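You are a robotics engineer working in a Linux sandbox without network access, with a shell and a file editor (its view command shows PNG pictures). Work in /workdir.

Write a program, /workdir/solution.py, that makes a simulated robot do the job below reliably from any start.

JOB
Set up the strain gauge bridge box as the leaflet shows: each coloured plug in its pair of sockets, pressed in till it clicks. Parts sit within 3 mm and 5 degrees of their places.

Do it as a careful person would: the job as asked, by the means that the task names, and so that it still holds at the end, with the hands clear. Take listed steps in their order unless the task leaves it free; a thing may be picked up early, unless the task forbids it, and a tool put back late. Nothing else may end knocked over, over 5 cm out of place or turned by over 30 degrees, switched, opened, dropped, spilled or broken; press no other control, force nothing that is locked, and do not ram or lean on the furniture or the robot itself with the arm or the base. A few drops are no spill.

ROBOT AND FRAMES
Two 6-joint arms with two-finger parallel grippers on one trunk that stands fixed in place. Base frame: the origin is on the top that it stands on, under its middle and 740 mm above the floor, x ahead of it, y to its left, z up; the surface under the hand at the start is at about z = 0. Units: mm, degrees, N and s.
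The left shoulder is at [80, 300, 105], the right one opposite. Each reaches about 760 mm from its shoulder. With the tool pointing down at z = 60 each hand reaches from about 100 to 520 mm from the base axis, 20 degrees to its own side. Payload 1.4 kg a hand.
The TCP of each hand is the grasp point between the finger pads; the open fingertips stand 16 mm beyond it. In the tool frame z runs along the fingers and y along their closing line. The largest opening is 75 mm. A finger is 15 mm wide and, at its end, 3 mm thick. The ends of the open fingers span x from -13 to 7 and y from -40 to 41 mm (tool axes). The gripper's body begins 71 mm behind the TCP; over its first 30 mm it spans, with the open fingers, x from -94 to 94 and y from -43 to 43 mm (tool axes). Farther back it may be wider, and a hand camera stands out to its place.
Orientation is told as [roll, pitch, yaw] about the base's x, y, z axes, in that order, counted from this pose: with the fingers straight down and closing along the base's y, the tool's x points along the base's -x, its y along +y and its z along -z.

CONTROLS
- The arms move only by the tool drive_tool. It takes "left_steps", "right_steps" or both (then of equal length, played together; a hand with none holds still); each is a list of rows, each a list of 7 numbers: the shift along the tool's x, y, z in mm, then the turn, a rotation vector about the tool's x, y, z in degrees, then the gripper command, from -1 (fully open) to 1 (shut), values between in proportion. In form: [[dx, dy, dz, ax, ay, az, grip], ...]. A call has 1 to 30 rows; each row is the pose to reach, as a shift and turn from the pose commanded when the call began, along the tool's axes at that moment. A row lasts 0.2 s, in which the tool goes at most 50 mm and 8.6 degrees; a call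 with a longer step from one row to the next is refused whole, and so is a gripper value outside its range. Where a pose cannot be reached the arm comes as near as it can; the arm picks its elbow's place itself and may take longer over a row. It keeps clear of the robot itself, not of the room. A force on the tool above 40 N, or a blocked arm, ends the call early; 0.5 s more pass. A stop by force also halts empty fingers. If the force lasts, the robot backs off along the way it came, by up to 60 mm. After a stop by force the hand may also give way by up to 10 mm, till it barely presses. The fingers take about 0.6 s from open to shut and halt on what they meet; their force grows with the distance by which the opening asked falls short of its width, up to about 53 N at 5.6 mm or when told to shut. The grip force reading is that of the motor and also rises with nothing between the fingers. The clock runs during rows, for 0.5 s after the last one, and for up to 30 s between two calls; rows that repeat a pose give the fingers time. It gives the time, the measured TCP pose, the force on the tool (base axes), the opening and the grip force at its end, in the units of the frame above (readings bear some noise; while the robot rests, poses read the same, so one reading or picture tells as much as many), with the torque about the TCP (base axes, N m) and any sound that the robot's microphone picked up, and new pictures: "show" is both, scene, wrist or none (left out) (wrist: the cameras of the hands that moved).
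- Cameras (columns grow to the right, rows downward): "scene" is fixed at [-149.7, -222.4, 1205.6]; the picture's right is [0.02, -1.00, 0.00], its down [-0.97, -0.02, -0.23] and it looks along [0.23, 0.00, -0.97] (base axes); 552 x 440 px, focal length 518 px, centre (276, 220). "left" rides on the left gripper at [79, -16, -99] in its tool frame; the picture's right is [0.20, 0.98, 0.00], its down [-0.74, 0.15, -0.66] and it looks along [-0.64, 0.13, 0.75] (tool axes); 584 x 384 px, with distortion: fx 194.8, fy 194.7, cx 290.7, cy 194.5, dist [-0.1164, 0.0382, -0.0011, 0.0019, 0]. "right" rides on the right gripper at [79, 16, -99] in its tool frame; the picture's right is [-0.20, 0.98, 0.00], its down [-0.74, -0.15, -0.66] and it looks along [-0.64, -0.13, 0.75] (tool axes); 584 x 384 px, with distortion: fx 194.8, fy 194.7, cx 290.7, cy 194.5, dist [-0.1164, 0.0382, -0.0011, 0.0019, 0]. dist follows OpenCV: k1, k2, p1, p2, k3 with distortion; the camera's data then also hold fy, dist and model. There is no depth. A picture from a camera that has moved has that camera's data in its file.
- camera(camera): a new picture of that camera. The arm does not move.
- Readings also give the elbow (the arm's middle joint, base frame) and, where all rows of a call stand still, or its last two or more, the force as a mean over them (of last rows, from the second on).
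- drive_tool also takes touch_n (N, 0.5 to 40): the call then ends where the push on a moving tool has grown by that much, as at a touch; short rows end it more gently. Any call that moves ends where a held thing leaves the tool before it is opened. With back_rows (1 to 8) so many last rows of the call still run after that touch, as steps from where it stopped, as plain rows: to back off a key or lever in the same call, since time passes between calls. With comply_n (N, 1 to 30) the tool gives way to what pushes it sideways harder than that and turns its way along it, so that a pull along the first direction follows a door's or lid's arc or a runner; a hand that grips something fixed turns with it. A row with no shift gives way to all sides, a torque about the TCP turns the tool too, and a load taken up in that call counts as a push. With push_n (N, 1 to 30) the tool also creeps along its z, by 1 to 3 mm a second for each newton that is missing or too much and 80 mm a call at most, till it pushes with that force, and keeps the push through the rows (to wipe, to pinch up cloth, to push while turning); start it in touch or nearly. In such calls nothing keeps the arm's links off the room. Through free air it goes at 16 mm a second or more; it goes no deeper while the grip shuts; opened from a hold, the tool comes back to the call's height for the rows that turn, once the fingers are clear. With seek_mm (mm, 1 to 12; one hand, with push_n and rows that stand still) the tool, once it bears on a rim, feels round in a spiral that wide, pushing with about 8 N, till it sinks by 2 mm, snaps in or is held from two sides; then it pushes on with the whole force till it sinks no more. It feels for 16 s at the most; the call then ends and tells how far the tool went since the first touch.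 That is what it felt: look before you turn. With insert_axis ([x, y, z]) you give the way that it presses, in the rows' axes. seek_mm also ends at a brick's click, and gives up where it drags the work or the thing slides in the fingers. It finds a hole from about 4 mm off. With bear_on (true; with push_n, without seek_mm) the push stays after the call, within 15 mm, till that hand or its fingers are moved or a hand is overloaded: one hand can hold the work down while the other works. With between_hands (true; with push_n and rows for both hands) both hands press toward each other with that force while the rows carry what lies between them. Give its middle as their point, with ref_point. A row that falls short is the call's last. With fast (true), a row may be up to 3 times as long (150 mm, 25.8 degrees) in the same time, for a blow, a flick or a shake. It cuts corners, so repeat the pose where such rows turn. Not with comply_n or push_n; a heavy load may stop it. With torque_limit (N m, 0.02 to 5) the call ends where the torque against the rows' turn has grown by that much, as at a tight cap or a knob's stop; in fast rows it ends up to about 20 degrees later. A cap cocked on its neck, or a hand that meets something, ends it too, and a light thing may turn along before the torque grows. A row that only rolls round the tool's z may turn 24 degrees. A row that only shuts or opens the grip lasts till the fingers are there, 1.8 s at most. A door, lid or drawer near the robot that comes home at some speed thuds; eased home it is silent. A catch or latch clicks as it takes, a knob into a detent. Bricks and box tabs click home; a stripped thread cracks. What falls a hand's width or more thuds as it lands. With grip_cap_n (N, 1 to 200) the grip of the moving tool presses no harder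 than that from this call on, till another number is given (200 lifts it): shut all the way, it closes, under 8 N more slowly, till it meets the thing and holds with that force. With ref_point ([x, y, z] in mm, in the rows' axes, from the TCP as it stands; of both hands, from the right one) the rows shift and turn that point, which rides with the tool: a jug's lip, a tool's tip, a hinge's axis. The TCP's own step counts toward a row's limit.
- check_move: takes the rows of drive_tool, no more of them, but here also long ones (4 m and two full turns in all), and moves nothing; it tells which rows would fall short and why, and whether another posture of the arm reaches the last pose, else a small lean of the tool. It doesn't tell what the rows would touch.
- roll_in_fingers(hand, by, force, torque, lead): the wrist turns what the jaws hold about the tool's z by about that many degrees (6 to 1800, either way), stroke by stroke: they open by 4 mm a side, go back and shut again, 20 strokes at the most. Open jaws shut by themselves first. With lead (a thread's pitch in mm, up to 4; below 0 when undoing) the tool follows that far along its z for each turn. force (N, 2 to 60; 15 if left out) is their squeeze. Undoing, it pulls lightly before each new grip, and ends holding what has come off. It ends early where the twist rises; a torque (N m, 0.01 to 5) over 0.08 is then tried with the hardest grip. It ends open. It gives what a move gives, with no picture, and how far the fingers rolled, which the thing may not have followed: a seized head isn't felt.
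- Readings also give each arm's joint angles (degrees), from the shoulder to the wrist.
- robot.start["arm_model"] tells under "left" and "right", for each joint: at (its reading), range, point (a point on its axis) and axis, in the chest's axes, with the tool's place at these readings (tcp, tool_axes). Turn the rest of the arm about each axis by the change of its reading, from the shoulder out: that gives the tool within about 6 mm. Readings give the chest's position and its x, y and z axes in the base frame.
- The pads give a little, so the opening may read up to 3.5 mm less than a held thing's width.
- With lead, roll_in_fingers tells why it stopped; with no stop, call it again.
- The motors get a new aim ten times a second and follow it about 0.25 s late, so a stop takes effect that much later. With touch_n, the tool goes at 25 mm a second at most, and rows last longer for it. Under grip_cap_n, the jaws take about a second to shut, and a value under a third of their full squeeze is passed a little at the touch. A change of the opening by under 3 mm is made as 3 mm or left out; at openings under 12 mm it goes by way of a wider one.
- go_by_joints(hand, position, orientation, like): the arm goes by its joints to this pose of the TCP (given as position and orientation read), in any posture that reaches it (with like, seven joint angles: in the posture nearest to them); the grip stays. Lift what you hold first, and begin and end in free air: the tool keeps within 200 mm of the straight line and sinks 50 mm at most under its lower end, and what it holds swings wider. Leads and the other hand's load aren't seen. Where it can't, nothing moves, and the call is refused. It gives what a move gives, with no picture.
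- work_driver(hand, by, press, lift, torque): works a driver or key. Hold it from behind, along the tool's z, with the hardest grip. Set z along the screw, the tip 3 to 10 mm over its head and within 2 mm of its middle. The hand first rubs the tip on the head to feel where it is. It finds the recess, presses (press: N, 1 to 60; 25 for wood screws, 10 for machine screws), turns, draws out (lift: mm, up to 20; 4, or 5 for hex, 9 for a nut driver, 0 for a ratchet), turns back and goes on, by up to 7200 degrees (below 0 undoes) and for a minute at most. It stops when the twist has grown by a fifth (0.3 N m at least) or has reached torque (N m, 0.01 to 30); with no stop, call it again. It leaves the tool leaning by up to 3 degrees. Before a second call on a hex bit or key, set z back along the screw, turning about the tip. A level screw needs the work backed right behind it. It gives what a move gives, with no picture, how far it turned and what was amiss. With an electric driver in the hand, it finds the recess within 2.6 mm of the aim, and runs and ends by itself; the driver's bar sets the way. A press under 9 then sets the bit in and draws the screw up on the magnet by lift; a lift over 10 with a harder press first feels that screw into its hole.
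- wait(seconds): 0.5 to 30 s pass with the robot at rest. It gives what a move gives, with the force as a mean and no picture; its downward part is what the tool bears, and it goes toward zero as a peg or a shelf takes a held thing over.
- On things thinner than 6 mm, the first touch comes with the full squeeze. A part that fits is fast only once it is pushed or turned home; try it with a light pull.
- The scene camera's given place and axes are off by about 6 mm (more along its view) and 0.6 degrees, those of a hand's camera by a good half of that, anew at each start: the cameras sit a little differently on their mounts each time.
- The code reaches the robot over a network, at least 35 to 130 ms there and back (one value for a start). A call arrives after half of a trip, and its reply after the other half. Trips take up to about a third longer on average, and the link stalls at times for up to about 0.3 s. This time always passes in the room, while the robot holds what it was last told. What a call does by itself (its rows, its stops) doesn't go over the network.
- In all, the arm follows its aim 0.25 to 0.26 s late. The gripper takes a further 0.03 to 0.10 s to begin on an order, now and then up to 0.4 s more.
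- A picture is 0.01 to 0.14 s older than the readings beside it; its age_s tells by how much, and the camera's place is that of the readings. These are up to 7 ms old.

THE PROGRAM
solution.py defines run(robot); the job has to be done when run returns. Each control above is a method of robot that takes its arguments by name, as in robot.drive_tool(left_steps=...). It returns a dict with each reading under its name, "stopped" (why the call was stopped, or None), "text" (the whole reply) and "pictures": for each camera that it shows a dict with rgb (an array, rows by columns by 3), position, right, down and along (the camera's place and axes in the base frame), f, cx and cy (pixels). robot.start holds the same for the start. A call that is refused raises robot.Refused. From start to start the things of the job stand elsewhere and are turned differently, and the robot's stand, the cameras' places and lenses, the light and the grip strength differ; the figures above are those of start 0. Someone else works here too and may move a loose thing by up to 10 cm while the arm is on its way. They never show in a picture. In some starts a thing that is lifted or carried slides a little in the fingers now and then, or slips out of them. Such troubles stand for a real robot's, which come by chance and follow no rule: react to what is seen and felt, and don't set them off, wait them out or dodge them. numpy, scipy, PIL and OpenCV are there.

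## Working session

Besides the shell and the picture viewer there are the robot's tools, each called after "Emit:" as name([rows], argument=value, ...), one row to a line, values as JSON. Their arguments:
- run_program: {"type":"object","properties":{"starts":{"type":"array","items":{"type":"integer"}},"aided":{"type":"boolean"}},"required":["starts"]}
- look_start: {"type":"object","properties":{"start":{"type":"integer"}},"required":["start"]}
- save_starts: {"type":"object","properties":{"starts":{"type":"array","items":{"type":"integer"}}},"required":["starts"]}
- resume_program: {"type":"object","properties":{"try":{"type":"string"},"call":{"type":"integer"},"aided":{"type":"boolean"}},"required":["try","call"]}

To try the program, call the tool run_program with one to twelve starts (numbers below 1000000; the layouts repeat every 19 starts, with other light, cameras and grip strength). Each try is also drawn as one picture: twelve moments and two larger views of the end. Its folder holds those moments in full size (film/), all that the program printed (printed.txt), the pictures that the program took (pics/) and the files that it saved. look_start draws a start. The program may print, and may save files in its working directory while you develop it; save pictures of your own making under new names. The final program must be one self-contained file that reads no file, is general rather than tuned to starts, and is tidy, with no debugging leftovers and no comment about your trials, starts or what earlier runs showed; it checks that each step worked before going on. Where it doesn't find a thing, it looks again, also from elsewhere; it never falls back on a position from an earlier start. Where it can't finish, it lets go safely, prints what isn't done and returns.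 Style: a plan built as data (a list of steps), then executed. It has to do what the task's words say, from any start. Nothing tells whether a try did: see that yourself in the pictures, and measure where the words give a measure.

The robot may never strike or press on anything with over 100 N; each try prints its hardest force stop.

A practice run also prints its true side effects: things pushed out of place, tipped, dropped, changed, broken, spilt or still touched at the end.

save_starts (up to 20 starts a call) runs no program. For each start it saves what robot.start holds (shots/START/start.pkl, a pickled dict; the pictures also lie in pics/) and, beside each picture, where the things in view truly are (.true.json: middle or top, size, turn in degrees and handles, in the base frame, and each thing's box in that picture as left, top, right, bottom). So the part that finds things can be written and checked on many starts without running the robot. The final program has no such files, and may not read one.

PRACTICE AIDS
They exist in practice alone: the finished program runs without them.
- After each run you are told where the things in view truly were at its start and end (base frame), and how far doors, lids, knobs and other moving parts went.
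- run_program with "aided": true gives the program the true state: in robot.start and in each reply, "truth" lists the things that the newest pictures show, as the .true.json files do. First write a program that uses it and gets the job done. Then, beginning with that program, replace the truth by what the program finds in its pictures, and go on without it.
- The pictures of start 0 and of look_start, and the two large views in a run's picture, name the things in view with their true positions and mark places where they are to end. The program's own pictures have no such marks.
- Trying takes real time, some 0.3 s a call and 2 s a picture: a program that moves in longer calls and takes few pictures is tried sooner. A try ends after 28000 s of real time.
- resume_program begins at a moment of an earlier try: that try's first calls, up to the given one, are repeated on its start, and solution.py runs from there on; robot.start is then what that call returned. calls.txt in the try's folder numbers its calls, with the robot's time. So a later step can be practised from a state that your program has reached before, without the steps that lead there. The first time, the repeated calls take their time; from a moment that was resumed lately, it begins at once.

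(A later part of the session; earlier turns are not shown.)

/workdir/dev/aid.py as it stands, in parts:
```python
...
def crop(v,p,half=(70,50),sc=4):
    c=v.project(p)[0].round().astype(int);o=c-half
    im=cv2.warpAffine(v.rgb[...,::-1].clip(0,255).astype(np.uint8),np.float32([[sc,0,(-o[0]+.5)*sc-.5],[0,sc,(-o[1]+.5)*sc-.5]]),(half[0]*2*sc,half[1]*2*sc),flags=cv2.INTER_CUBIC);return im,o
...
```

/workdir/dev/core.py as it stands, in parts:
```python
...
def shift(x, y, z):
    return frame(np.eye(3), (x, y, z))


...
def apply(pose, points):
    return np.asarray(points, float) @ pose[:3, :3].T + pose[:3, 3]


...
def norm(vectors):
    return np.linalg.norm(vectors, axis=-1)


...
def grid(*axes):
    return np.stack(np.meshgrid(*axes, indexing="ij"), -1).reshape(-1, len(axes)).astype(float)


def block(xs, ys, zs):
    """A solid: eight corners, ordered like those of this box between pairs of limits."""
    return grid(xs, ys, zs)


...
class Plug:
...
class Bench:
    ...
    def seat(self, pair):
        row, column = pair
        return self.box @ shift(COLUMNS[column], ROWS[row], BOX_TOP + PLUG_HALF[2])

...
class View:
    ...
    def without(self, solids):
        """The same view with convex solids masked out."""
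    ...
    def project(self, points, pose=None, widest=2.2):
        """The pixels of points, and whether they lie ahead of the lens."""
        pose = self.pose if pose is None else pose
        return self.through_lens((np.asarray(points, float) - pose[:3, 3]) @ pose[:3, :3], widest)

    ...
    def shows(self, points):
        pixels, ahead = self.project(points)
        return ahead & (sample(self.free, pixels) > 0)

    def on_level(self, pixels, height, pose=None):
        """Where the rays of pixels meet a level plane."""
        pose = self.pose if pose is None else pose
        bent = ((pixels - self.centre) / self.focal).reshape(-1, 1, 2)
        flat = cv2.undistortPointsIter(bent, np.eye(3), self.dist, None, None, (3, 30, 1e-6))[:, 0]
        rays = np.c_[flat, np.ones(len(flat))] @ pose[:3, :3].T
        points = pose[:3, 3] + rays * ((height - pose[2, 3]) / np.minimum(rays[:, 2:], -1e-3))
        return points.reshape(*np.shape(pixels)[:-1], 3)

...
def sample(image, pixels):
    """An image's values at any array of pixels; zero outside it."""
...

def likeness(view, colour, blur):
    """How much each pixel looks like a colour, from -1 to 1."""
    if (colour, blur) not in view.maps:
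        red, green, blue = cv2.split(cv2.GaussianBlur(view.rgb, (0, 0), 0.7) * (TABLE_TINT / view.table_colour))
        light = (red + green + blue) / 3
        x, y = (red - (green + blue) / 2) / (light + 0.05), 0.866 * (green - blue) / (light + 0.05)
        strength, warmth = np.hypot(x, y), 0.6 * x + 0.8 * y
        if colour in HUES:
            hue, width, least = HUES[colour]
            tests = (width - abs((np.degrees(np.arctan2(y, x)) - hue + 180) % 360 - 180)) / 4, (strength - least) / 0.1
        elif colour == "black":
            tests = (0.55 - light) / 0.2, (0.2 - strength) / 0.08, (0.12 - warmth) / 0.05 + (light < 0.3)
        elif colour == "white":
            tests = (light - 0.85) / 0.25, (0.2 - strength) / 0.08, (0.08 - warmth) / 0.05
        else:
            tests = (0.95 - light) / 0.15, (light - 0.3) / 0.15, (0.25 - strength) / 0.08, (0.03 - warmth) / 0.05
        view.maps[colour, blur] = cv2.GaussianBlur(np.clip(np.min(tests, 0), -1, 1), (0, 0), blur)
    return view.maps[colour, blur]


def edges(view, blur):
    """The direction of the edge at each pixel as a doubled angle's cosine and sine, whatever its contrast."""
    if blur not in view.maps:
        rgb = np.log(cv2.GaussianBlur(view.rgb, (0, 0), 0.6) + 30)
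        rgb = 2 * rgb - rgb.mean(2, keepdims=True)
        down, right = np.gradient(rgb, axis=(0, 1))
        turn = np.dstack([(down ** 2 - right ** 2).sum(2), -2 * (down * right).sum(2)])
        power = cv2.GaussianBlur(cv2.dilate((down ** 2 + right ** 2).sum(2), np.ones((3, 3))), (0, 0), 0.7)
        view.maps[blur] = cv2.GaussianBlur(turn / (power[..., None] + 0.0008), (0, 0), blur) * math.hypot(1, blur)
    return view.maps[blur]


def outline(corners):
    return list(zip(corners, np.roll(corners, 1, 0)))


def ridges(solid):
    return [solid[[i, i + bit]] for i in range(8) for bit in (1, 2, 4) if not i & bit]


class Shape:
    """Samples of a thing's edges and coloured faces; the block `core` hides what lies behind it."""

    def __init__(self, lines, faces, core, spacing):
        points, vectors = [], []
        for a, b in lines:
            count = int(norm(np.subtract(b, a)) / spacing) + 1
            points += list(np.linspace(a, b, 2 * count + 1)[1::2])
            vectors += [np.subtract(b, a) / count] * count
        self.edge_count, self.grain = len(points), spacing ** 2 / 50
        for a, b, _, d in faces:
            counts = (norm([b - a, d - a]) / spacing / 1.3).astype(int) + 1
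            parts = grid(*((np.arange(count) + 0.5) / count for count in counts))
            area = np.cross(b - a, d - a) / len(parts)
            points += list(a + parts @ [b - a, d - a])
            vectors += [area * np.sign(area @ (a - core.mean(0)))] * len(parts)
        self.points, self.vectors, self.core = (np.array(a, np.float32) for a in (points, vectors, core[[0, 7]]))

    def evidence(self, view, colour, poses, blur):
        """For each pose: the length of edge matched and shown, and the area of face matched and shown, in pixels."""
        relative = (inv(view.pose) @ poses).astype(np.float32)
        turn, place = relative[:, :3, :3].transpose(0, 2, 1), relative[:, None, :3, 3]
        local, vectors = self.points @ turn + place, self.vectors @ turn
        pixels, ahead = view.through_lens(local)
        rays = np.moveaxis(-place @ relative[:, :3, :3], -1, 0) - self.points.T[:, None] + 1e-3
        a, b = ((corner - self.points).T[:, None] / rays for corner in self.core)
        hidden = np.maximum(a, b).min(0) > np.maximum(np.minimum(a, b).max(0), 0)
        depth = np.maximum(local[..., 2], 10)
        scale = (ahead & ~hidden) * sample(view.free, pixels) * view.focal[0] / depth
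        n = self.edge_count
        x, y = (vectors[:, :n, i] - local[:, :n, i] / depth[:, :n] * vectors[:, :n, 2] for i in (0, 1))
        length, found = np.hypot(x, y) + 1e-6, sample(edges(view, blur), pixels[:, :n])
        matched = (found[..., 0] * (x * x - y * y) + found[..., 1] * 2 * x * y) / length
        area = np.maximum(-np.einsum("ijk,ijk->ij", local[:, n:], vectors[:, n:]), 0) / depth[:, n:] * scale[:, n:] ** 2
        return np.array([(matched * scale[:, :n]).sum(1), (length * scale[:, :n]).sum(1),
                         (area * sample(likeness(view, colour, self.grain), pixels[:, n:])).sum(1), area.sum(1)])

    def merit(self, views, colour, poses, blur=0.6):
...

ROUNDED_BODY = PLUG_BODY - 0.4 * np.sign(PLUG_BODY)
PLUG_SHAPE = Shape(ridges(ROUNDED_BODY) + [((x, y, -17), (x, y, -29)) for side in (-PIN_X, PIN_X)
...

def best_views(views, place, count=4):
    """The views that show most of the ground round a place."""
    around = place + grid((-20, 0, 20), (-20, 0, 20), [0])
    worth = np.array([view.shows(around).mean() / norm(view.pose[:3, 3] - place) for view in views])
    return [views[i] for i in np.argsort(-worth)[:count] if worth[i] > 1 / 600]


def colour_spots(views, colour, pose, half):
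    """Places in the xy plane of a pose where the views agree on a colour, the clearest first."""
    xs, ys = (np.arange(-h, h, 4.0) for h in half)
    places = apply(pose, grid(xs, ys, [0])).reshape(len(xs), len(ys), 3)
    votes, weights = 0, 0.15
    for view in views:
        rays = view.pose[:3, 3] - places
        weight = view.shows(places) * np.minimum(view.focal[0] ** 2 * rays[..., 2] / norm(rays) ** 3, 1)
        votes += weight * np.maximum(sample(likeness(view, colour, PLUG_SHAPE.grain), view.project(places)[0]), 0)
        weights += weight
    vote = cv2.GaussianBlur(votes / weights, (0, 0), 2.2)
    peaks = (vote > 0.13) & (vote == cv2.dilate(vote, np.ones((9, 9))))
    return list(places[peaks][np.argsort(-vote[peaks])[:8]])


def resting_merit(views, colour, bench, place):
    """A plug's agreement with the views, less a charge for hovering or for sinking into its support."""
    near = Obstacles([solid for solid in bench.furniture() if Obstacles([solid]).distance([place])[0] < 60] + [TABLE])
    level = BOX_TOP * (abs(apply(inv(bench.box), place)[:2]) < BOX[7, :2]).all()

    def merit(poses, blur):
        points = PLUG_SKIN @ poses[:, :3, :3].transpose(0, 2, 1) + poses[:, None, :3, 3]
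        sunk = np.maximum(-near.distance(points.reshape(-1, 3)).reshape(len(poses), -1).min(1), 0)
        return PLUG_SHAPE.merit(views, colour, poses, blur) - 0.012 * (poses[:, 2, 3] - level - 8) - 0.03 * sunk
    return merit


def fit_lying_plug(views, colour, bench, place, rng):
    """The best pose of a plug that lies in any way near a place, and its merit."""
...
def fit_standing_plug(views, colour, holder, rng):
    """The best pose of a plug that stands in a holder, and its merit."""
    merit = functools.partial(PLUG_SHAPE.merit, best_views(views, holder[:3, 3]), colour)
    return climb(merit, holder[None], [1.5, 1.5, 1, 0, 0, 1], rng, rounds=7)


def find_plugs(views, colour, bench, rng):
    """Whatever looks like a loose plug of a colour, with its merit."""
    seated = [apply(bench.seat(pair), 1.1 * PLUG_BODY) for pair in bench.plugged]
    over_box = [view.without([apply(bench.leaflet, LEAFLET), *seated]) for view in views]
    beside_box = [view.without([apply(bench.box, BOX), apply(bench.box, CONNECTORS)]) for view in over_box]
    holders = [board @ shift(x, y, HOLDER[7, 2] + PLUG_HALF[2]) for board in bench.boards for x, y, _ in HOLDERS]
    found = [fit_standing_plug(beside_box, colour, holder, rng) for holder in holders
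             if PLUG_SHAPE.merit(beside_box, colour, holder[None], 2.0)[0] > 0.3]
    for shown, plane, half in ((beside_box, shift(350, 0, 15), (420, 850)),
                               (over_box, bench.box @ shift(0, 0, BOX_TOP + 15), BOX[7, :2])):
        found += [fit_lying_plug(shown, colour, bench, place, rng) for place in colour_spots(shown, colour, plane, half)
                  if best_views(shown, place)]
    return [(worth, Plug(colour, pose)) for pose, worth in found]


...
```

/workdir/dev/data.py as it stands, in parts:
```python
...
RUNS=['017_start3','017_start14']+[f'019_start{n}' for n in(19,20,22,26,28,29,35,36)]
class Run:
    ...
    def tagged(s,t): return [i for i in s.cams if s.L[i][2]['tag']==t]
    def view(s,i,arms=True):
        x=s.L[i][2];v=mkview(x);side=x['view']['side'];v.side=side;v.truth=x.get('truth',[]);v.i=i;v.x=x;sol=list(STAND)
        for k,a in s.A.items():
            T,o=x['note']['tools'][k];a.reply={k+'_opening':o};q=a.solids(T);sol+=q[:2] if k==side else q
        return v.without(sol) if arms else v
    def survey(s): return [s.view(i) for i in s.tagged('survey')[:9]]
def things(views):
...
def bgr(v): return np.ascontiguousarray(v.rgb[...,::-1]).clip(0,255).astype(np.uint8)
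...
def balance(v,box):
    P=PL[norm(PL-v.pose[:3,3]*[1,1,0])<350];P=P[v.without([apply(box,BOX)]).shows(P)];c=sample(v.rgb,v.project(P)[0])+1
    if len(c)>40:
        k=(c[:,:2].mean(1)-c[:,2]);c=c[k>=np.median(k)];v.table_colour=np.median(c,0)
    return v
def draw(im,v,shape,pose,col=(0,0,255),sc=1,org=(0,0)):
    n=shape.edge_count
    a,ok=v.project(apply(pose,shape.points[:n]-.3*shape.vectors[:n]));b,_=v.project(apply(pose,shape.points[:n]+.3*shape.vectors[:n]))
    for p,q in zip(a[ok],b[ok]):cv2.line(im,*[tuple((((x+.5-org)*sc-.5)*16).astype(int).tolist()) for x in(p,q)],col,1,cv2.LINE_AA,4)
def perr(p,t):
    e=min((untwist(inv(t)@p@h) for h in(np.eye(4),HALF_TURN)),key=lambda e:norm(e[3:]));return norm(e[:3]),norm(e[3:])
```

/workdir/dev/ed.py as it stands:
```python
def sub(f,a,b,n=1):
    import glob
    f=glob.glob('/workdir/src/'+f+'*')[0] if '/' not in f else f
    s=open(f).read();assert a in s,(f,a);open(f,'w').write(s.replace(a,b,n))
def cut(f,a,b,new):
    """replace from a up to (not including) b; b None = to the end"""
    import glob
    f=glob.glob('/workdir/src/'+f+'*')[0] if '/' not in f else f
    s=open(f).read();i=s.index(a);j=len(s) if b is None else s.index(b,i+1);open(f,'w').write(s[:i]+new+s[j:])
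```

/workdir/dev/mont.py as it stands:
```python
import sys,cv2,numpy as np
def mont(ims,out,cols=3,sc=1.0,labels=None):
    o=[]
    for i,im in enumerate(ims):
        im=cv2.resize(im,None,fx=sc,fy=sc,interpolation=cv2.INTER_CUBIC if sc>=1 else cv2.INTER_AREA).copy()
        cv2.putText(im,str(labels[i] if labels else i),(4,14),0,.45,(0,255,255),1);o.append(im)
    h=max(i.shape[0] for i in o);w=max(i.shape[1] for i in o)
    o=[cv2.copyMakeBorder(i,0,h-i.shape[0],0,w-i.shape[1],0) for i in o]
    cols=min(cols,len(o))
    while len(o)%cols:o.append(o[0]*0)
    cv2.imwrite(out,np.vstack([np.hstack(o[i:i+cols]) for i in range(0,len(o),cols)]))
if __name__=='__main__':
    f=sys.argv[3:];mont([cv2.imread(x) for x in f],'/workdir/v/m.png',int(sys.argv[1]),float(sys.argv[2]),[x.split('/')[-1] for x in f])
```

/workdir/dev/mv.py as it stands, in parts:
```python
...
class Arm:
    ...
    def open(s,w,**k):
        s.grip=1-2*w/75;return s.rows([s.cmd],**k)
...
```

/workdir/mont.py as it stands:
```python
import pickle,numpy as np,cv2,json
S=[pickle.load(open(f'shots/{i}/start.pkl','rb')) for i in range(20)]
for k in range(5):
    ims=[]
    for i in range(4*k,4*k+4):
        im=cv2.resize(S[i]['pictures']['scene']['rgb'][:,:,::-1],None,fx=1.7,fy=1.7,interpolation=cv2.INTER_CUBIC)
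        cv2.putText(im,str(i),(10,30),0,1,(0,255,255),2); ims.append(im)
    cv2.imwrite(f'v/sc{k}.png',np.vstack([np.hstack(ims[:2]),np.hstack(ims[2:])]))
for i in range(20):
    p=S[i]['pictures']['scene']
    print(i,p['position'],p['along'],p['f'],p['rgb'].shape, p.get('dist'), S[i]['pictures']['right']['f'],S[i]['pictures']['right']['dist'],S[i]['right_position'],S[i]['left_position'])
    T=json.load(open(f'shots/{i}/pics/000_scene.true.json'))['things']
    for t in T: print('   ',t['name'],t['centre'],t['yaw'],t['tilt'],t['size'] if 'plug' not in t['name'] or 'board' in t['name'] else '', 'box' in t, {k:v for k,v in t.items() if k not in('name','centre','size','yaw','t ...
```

View /workdir/v/m.png

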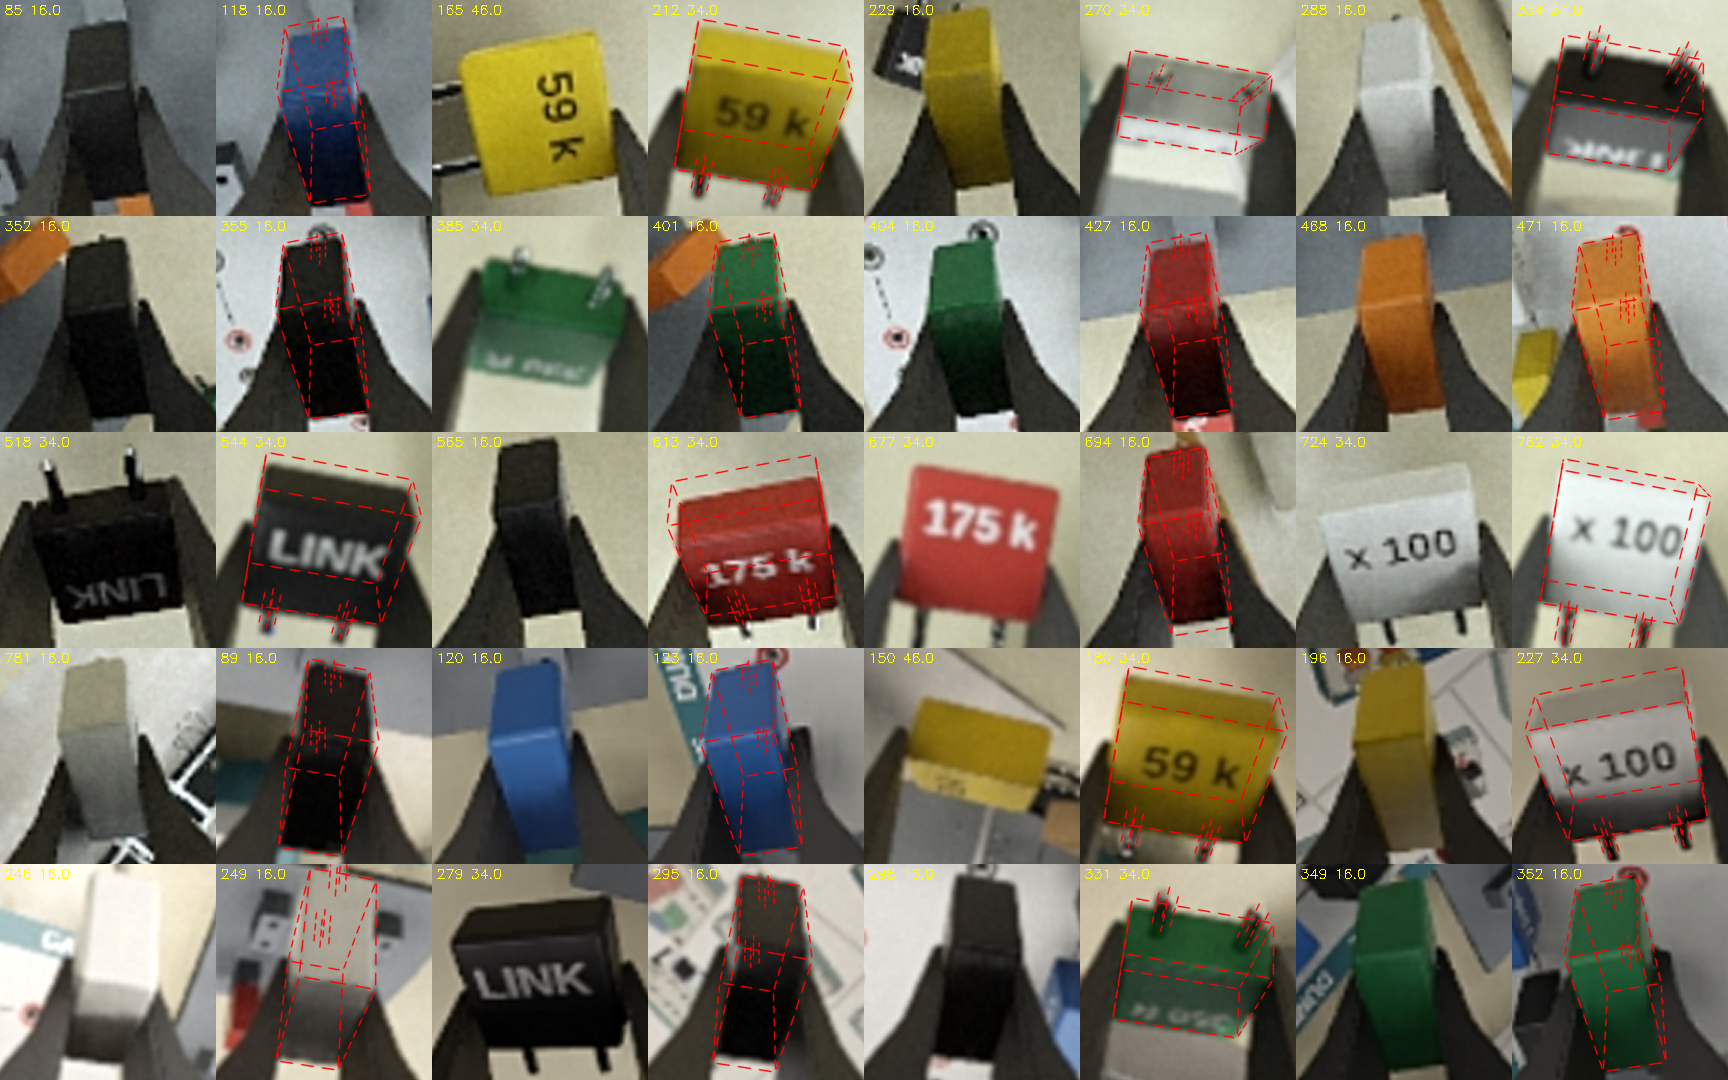

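```bash
cd /workdir && cat > /tmp/e.py <<'E'
from ed import *
cut('f_','def likeness','def edges','''def likeness(view, colour, blur):
    """How much each pixel looks like a colour, and how much like lettering, both from -1 to 1."""
    if (colour, blur) not in view.maps:
        red, green, blue = cv2.split(cv2.GaussianBlur(view.rgb, (0, 0), 0.7) * (TABLE_TINT / view.table_colour))
        light = (red + green + blue) / 3
        x, y = (red - (green + blue) / 2) / (light + 0.05), 0.866 * (green - blue) / (light + 0.05)
        strength, warmth = np.hypot(x, y), 0.6 * x + 0.8 * y
        if colour in HUES:
            hue, width, least = HUES[colour]
            tests = (width - abs((np.degrees(np.arctan2(y, x)) - hue + 180) % 360 - 180)) / 4, (strength - least) / 0.1
        elif colour == "black":
            tests = (0.65 - light) / 0.3, (0.2 - strength) / 0.08, (0.12 - warmth) / 0.05 + (light < 0.3)
        elif colour == "white":
            tests = (light - 0.8) / 0.3, (0.2 - strength) / 0.08, (0.1 - warmth) / 0.05
        else:
            tests = (0.95 - light) / 0.15, (light - 0.3) / 0.15, (0.25 - strength) / 0.08, (0.03 - warmth) / 0.05
        shade = np.log(light + 0.15)
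        busy = cv2.GaussianBlur(abs(shade - cv2.medianBlur(shade, 5)), (0, 0), 1.0)
        both = np.dstack([np.min(tests, 0), busy / 0.018 - 1])
        view.maps[colour, blur] = cv2.GaussianBlur(np.clip(both, -1, 1), (0, 0), blur)
    return view.maps[colour, blur]


''')
cut('f_','class Shape','    def evidence','''class Shape:
    """Samples of a thing's edges and faces; the block `core` hides what lies behind it.

    A face comes with how much it counts to find colour and lettering on it. One that
    should not have the colour is ground beside the thing, and is seen from the other side.
    """

    def __init__(self, lines, faces, core, spacing):
        points, vectors, weights = [], [], []
        for a, b in lines:
            count = int(norm(np.subtract(b, a)) / spacing) + 1
            points += list(np.linspace(a, b, 2 * count + 1)[1::2])
            vectors += [np.subtract(b, a) / count] * count
        self.edge_count, self.grain = len(points), spacing ** 2 / 50
        for (a, b, _, d), weight in faces:
            counts = (norm([b - a, d - a]) / spacing / 1.3).astype(int) + 1
            parts = grid(*((np.arange(count) + 0.5) / count for count in counts))
            area = np.cross(b - a, d - a) / len(parts)
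            points += list(a + parts @ [b - a, d - a])
            vectors += [area * np.sign(area @ (a - core.mean(0)) * weight[0])] * len(parts)
            weights += [weight] * len(parts)
        self.points, self.vectors, self.weights, self.core = map(np.float32, (points, vectors, weights, core[[0, 7]]))

''')
sub('f_','''        return np.array([(matched * scale[:, :n]).sum(1), (length * scale[:, :n]).sum(1),
                         (area * sample(likeness(view, colour, self.grain), pixels[:, n:])).sum(1), area.sum(1)])
''','''        alike = np.einsum("ijk,jk->ij", sample(likeness(view, colour, self.grain), pixels[:, n:]), self.weights)
        return [part.sum(1) for part in (matched * scale[:, :n], length * scale[:, :n], alike * area, area)]
''')
cut('f_','ROUNDED_BODY =',None,'''def plug_shape():
    body = PLUG_BODY - 0.4 * np.sign(PLUG_BODY)
    pins = [((x, y, -17), (x, y, -29)) for side in (-PIN_X, PIN_X)
            for x, y in ((side - 2, 0), (side + 2, 0), (side, -2), (side, 2))]
    plain, label, ground = (0.8, -0.2), (0.1, 2.0), (-1.0, 0)
    faces = [(quad, (1, 0)) for quad in body[FACES[[0, 1, 4, 5]]]]
    for xs, zs, weight in (((-15, 15), (-14, -1), plain), ((-11, 11), (1, 7), label), ((-15, 15), (9, 15), plain),
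                           ((-23, -19), (-14, 14), ground), ((19, 23), (-14, 14), ground),
                           ((-14, 14), (18, 22), ground), ((-5, 5), (-25, -19), ground)):
        faces += [(quad, weight) for quad in block(xs, (-7.6, 7.6), zs)[FACES[2:4]]]
    return Shape(ridges(body) + pins, faces, PLUG_BODY - 0.6 * np.sign(PLUG_BODY), 5.5)


PLUG_SHAPE = plug_shape()
BOARD_SHAPE = Shape([line for solid in (BOARD, *(HOLDER + HOLDERS[:, None])) for line in outline(solid[FACES[5]])],
                    [(BOARD[FACES[5]], (1, 0))], 0.98 * BOARD, 14)
PANEL = block((-126.3, 126.3), (-73.2, 73.2), (0, BOX_TOP))
WHITE_PANEL = np.minimum(PANEL, [127, 60.5, BOX_TOP])
BOX_SHAPE = Shape(outline(PANEL[FACES[5]]) + [WHITE_PANEL[[3, 7]]], [(WHITE_PANEL[FACES[5]], (1, 0))], 0.99 * PANEL, 14)
LEAFLET_SHAPE = Shape(outline(LEAFLET[FACES[2]]), [(LEAFLET[FACES[2]], (1, 0))], block((-200, 200), (-20, 60), (0, 130)), 22)


''')
sub('g_','''np.maximum(sample(likeness(view, colour, PLUG_SHAPE.grain), view.project(places)[0]), 0)''','''sample(likeness(view, colour, PLUG_SHAPE.grain), view.project(places)[0])[..., 0].clip(0)''')
E
./py /tmp/e.py; cat > /tmp/s.py <<'E'
from data import *
ims=[]
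for n,k in (('019_start22',1),('019_start19',0),('019_start35',1)):
    r=Run(n);V=r.survey();b=things(V);v=balance(V[k],b.box)
    g=lambda m:cv2.cvtColor(((m+1)*127).astype(np.uint8),cv2.COLOR_GRAY2BGR)
    ims+=[bgr(v),g(likeness(v,'black',.6)[...,1]),np.dstack([g(likeness(v,c,.6)[...,0])[...,0] for c in('black','white','white')])]
mont(ims,'v/m.png',3,1.0)
E
./py /tmp/s.py
```

```text
(no output)
```

View /workdir/v/m.png

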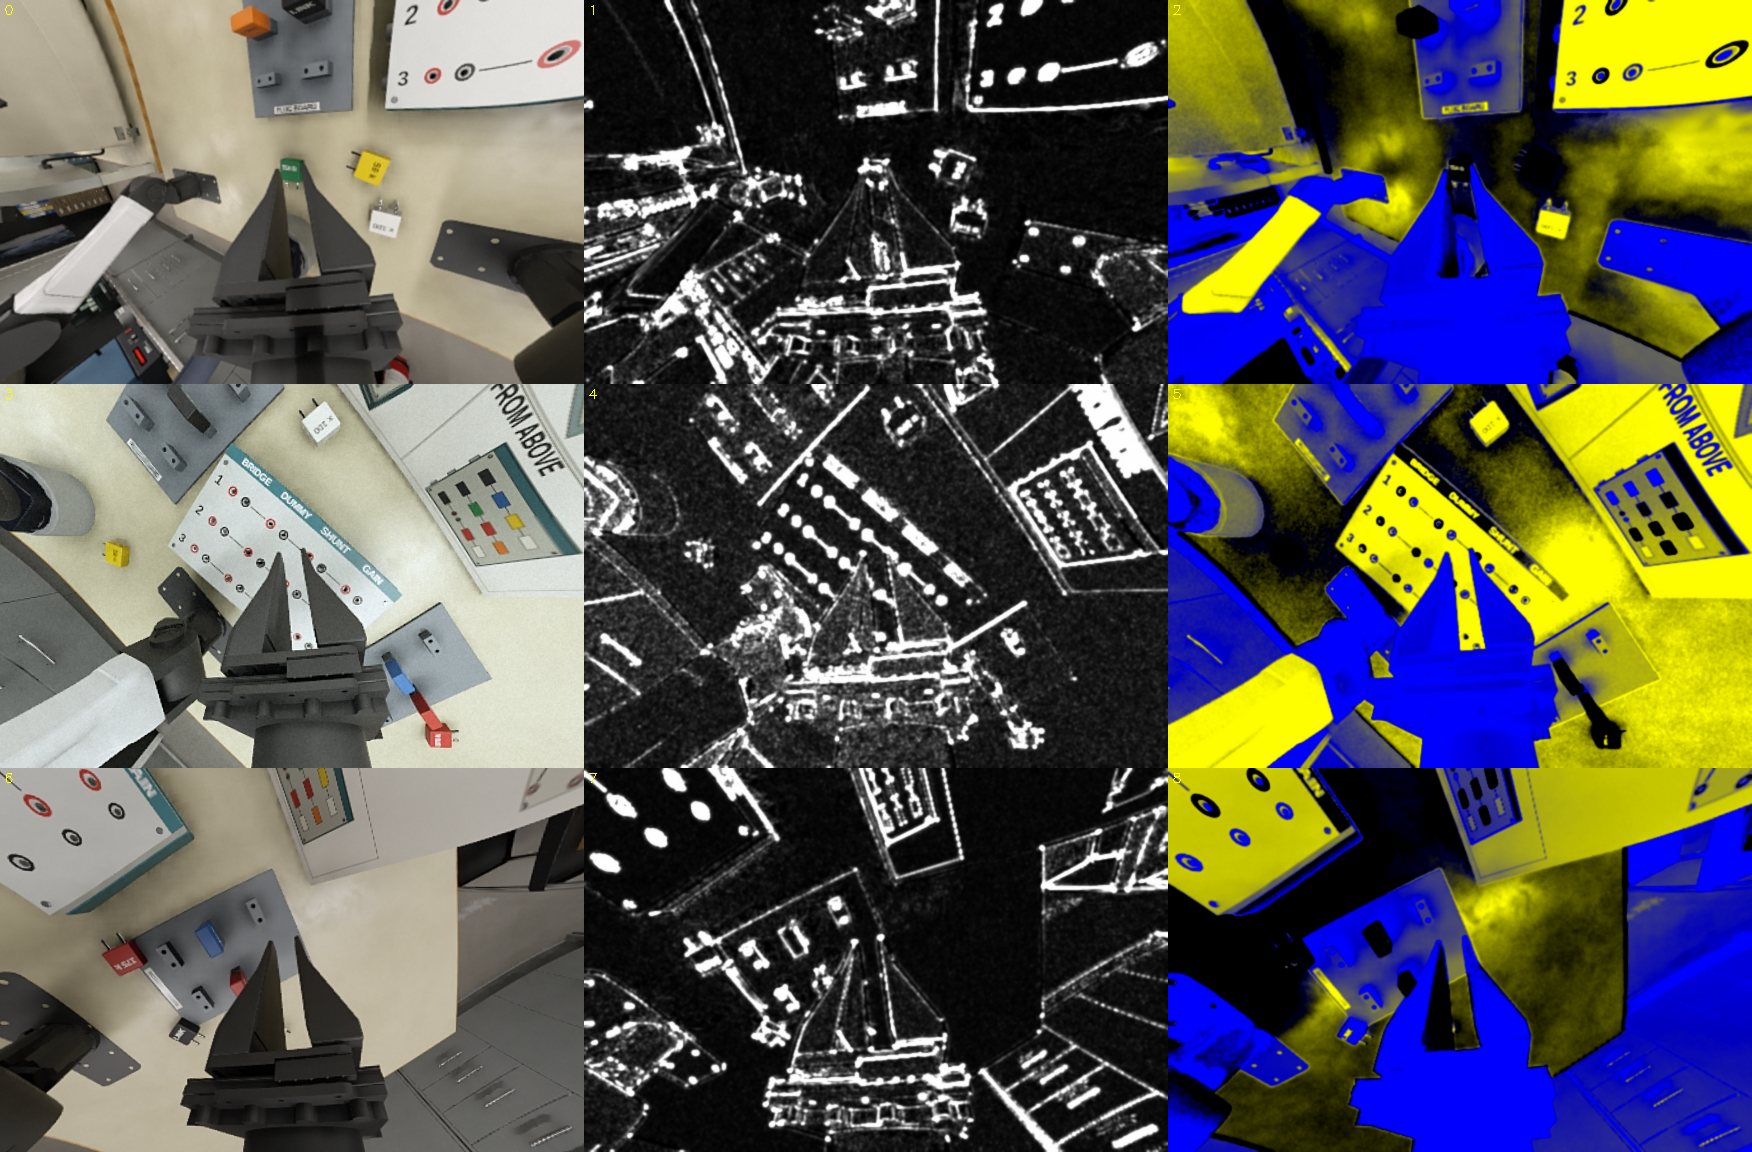

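```bash
cd /workdir && cat > /tmp/e.py <<'E'
from ed import *
cut('g_','def colour_spots','def resting_merit','''def colour_spots(views, colour, pose, half):
    """Places in the xy plane of a pose where the views agree on a colour with lettering, the clearest first."""
    xs, ys = (np.arange(-h, h, 4.0) for h in half)
    places = apply(pose, grid(xs, ys, [0])).reshape(len(xs), len(ys), 3)
    votes, weights = 0, 0.15
    for view in views:
        weight = np.minimum(view.fineness(places), 1)[..., None] ** 2
        votes += weight * sample(likeness(view, colour, PLUG_SHAPE.grain), view.project(places)[0]).clip(0)
        weights += weight
    near, wide = (cv2.GaussianBlur(votes / weights, (0, 0), blur).prod(2) ** 0.5 for blur in (2.2, 8))
    vote = near - 0.6 * wide
    peaks = (vote > 0.09) & (vote == cv2.dilate(vote, np.ones((9, 9))))
    return list(places[peaks][np.argsort(-vote[peaks])[:8]])


''')
cut('g_','def best_views','def colour_spots','''def view_worths(views, place):
    around = place + grid((-20, 0, 20), (-20, 0, 20), [0])
    return np.array([view.fineness(around).mean() for view in views])


def best_views(views, place):
    """The views that show the ground round a place best."""
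    worths = view_worths(views, place)
    return [views[i] for i in np.argsort(-worths)[:4] if worths[i] >= 0.35 * worths.max()]


''')
sub('d_','''    def on_level''','''    def fineness(self, points):
        """Pixels to the mm of level ground at points; zero where they do not show."""
        rays = points - self.pose[:3, 3]
        return self.shows(points) * self.focal[0] * np.sqrt(abs(rays[..., 2]) / norm(rays) ** 3)

    def on_level''')
cut('g_','def find_plugs',None,'''def find_plugs(views, colours, bench, rng):
    """The loose plugs that show, at most one for each entry of `colours`."""
    seated = [apply(bench.seat(pair), 1.1 * PLUG_BODY) for pair in bench.plugged]
    over_box = [view.without([apply(bench.leaflet, LEAFLET), *seated]) for view in views]
    beside_box = [view.without([apply(bench.box, BOX), apply(bench.box, CONNECTORS)]) for view in over_box]
    holders = [board @ shift(x, y, HOLDER[7, 2] + PLUG_HALF[2]) for board in bench.boards for x, y, _ in HOLDERS]
    fits = []
    for colour in sorted(set(colours)):
        fits += [(*fit_standing_plug(beside_box, colour, holder, rng), colour, beside_box) for holder in holders
                 if PLUG_SHAPE.merit(beside_box, colour, holder[None], 2.0)[0] > 0.2]
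        for shown, plane, half in ((beside_box, shift(350, 0, 15), (400, 850)),
                                   (over_box, bench.box @ shift(0, 0, BOX_TOP + 15), BOX[7, :2])):
            fits += [(*fit_lying_plug(shown, colour, bench, place, rng), colour, shown)
                     for place in colour_spots(shown, colour, plane, half)]
    plugs = []
    for pose, merit, colour, shown in sorted(fits, key=lambda fit: -fit[1]):
        if merit > 0.3 and all(norm((plug.pose - pose)[:3, 3]) > 18 for plug in plugs):
            taken = [apply(plug.pose, PLUG_BODY) for plug in plugs]
            rest = [view.without(taken) for view in best_views(shown, pose[:3, 3])]
            merit = min(merit, PLUG_SHAPE.merit(rest, colour, pose[None])[0])
            if merit > 0.3:
                plugs.append(Plug(colour, pose));plugs[-1].merit=merit;plugs[-1].seen=view_worths(rest,pose[:3,3]).sum()
    return plugs


''')
E
./py /tmp/e.py; cat > /tmp/t3.py <<'E'
from data import *
rng=np.random.default_rng(0)
ims=[];lab=[]
for n in RUNS[int(sys.argv[1])::2]:
    r=Run(n);V=r.survey();b=things(V);V=[balance(v,b.box) for v in V];t=time.time();o=[];fp=[];T=b.loose
    F=find_plugs(V,[c for c,_ in PLAN_],b,rng)
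    def show(p,s):
        for v in best_views([v.without([apply(b.box,BOX)]) for v in V] if p[2,3]<45 else V,p[:3,3])[:2]:
            im,org=crop(v,p[:3,3],(30,30),3);draw(im,v,PLUG_SHAPE,p,(0,0,255),3,org) if len(ims)%2 else 0;ims.append(im);lab.append(n[9:]+' '+s)
    for p in T:
        f=next((f for f in F if perr(f.pose,p.pose)[0]<28 and f.colour==p.colour),None)
        o.append(f'{p.colour[:3]}:'+('MISS' if f is None else '%.2f/%.1f/%.0f/%.0f'%(f.merit,f.seen,*perr(f.pose,p.pose))))
        if f is None or perr(f.pose,p.pose)[1]>20 or f.merit<.45:show((f or p).pose,o[-1])
    for f in F:
        if f.merit>.4 and all(perr(f.pose,p.pose)[0]>28 or p.colour!=f.colour for p in T):
            fp.append(f'{f.colour[:3]}{f.merit:.2f}/{f.seen:.1f}{f.pose[:3,3].round().astype(int)}');show(f.pose,'FP '+fp[-1])
    print(n[4:],round(time.time()-t),*o,'FP',*fp)
mont(ims[:60],f'v/m{sys.argv[1]}.png',10,1.0,lab)
E
./py /tmp/t3.py 0 > /tmp/o0 2>&1 & sleep 1; ./py /tmp/t3.py 1; wait; cat /tmp/o0
```

```text
start14 15 bla:0.85/2.7/1/0 blu:0.84/0.9/6/2 yel:0.80/1.4/1/1 whi:0.56/1.6/6/153 bla:MISS gre:0.93/2.0/1/0 red:0.63/1.4/2/4 ora:1.09/1.9/2/1 bla:0.54/1.3/1/1 red:0.91/1.6/1/2 whi:MISS FP whi0.50/1.4[ 339 -100   55] whi0.47/1.3[288 -98  55] whi0.44/0.6[ 270 -115   66]
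start20 19 bla:0.82/2.1/2/0 blu:0.97/1.8/1/0 yel:0.81/1.6/2/3 whi:0.49/1.6/2/6 bla:0.57/0.8/4/164 gre:0.68/1.6/2/2 red:0.71/1.4/2/4 ora:1.05/1.6/4/1 bla:MISS red:0.92/1.7/2/0 whi:0.53/1.2/6/40 FP whi0.55/1.5[ 427 -215   67] whi0.44/0.4[375 -64  19] whi0.44/2.4[ 351 -279   59]
start26 15 bla:0.76/2.3/1/0 blu:0.98/1.6/2/1 yel:0.90/0.6/1/178 whi:0.61/2.0/1/2 bla:0.54/1.0/1/5 gre:0.69/1.3/1/0 red:0.89/1.9/1/1 ora:1.14/1.6/3/1 bla:0.44/1.3/10/167 red:1.08/1.2/1/1 whi:0.50/0.5/2/2 FP whi0.49/2.1[ 237 -205   67]
start29 16 bla:0.81/2.0/0/0 blu:1.01/1.8/3/1 yel:0.72/1.8/12/162 whi:0.73/0.7/5/20 bla:0.49/1.5/1/1 gre:0.58/0.5/6/160 red:0.72/1.6/0/1 ora:1.07/0.8/5/0 bla:0.72/1.0/2/3 red:0.94/1.4/2/1 whi:0.77/1.1/2/2 FP whi0.60/1.8[270 -18  66] whi0.50/1.2[ 190 -130   57] bla0.42/0.5[310 159  18]
start36 18 bla:0.86/2.5/1/0 blu:1.09/1.6/2/0 yel:0.75/1.7/1/1 whi:0.71/1.5/1/5 bla:0.53/0.9/3/1 gre:0.76/2.1/1/4 red:0.53/1.0/1/9 ora:1.07/1.6/0/0 bla:0.74/2.2/0/0 red:1.12/1.4/2/0 whi:0.59/1.7/2/2 FP whi0.46/1.0[ 150 -210   58] whi0.42/1.0[ 177 -206   62]
start3 18 bla:0.90/1.4/2/1 blu:0.90/1.8/1/0 yel:1.01/2.4/1/1 whi:0.74/2.2/0/1 bla:0.74/1.8/3/6 gre:0.83/2.3/0/1 red:0.77/1.5/2/3 ora:1.05/2.1/2/1 bla:0.52/0.9/1/1 red:1.08/0.8/2/1 whi:MISS FP whi0.46/1.1[ 230 -310   58] whi0.44/1.8[ 234 -144   56] whi0.41/0.6[ 345 -221   60] whi0.40/1.0[ 290 -144   60]
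start19 16 bla:0.84/1.8/2/1 blu:0.91/1.9/3/0 yel:0.97/2.2/1/0 whi:0.66/1.1/1/1 bla:0.42/0.3/4/92 gre:0.81/1.2/1/1 red:0.59/1.3/3/1 ora:1.07/0.9/2/2 bla:0.79/1.2/1/2 red:0.85/1.8/2/1 whi:0.60/0.4/8/143 FP whi0.41/1.2[ 158 -561   17]
start22 18 bla:0.73/2.7/2/1 blu:1.12/1.0/2/0 yel:1.02/2.5/2/0 whi:0.69/2.3/2/1 bla:0.89/1.4/2/4 gre:0.81/2.0/3/3 red:0.96/2.0/1/1 ora:1.00/3.0/2/0 bla:0.64/1.2/2/3 red:1.10/1.2/1/0 whi:0.62/0.5/4/146 FP whi0.61/0.9[ 337 -282   65] whi0.56/0.9[ 337 -337   65] blu0.52/0.5[ 324 -463    6] whi0.50/0.7[ 390 -410   18] whi0.48/1.5[ 208 -516   17] whi0.41/1.5[ 226 -352   56]
start28 14 bla:0.74/1.9/1/2 blu:1.05/1.5/2/1 yel:0.79/2.3/1/0 whi:0.57/1.3/1/1 bla:MISS gre:0.82/1.3/1/1 red:0.74/0.8/2/3 ora:0.98/1.4/2/0 bla:0.58/2.2/1/0 red:0.95/1.3/3/1 whi:0.63/1.7/1/2 FP whi0.59/0.5[ 338 -212   68] whi0.43/0.9[ 348 -186   67] whi0.41/0.7[ 292 -191   64]
start35 17 bla:0.82/2.4/1/0 blu:0.98/1.7/1/1 yel:0.94/0.6/1/3 whi:0.83/1.4/3/8 bla:0.62/1.7/1/11 gre:0.80/2.2/1/2 red:0.82/2.0/2/2 ora:1.08/2.3/1/0 bla:0.56/1.4/1/1 red:0.89/1.0/1/2 whi:0.59/0.7/11/98 FP whi0.44/0.8[310  -6  59] whi0.43/0.2[259 -71  57]
```

```bash
cd /workdir && python3 dev/mont.py 1 1 v/m0.png v/m1.png
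```

```text
(no output)
```

View /workdir/v/m.png

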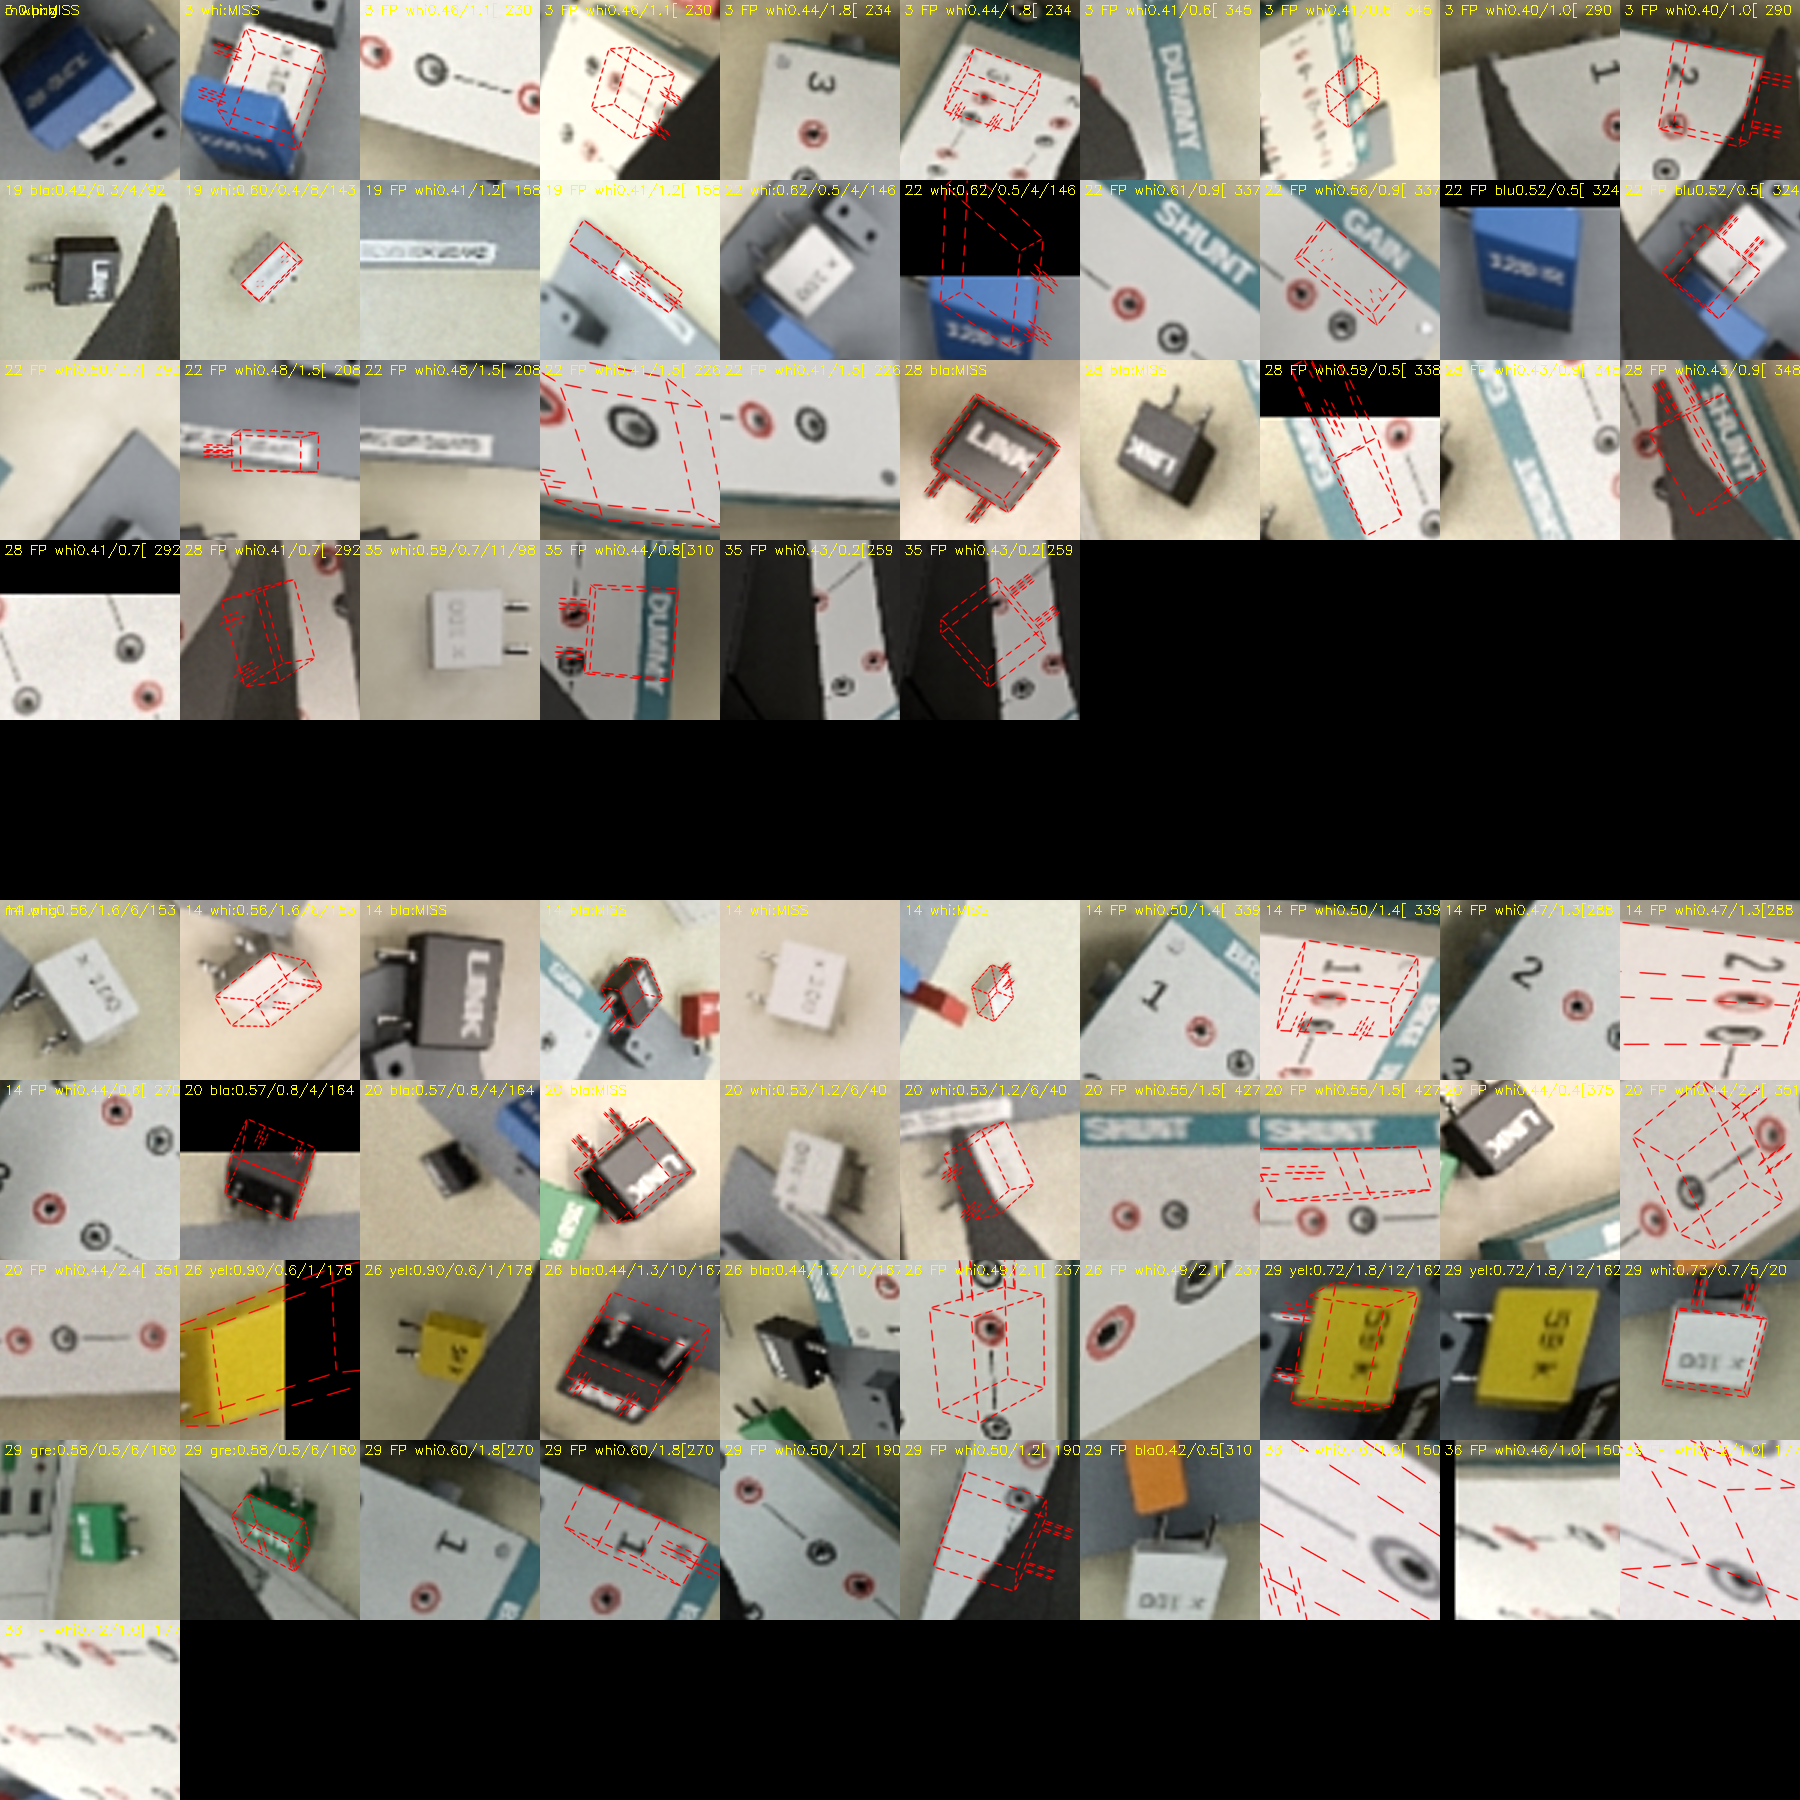

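```bash
cd /workdir && cat > /tmp/s.py <<'E'
from data import *
import matplotlib;matplotlib.use('Agg');import matplotlib.pyplot as plt
D=[]
for n in RUNS:
    r=Run(n);V=r.survey();b=things(V)
    for v in V+[r.view(i) for i in r.tagged('pick')[::2]+r.tagged('held')[::4]]:
        v=balance(v,b.box);w=v.without([apply(b.box,BOX)])
        for p in things([v]).loose:
            P=p.pose
            if (v.pose-P)[:3,3]@P[:3,1]<0:P=P@HALF_TURN
            d=(v.pose-P)[:3,3]
            if d@P[:3,1]/norm(d)<.4 or norm(d)>350 or P[2,3]>30:continue
            pts=apply(P,grid((-10,-5,0,5,10),[8],(-10,-7,-4)))
            if not w.shows(pts).all():continue
            c=np.median(sample(v.rgb,v.project(pts)[0]),0)
            g=P[:3,3]*[1,1,0]+np.array([rz(a)[:,0]*45 for a in range(0,360,15)]);g=g[w.shows(g)]
            if len(g)<5:continue
            D.append((p.colour,c,np.median(sample(v.rgb,v.project(g)[0]),0),v.table_colour,n,v.side))
pickle.dump(D,open('/tmp/col.pkl','wb'))
E
./py /tmp/s.py 2>&1 | tail -3; python3 -c "import matplotlib; print(matplotlib.__version__)"; python3 -c "import torch"; python3 -c "import sklearn"
```

```text
    import matplotlib;matplotlib.use('Agg');import matplotlib.pyplot as plt
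    ^^^^^^^^^^^^^^^^^
ModuleNotFoundError: No module named 'matplotlib'Traceback (most recent call last):
  File "<string>", line 1, in <module>
    import matplotlib; print(matplotlib.__version__)
    ^^^^^^^^^^^^^^^^^
ModuleNotFoundError: No module named 'matplotlib'
Traceback (most recent call last):
  File "<string>", line 1, in <module>
    import torch
ModuleNotFoundError: No module named 'torch'
Traceback (most recent call last):
  File "<string>", line 1, in <module>
    import sklearn
ModuleNotFoundError: No module named 'sklearn'
```

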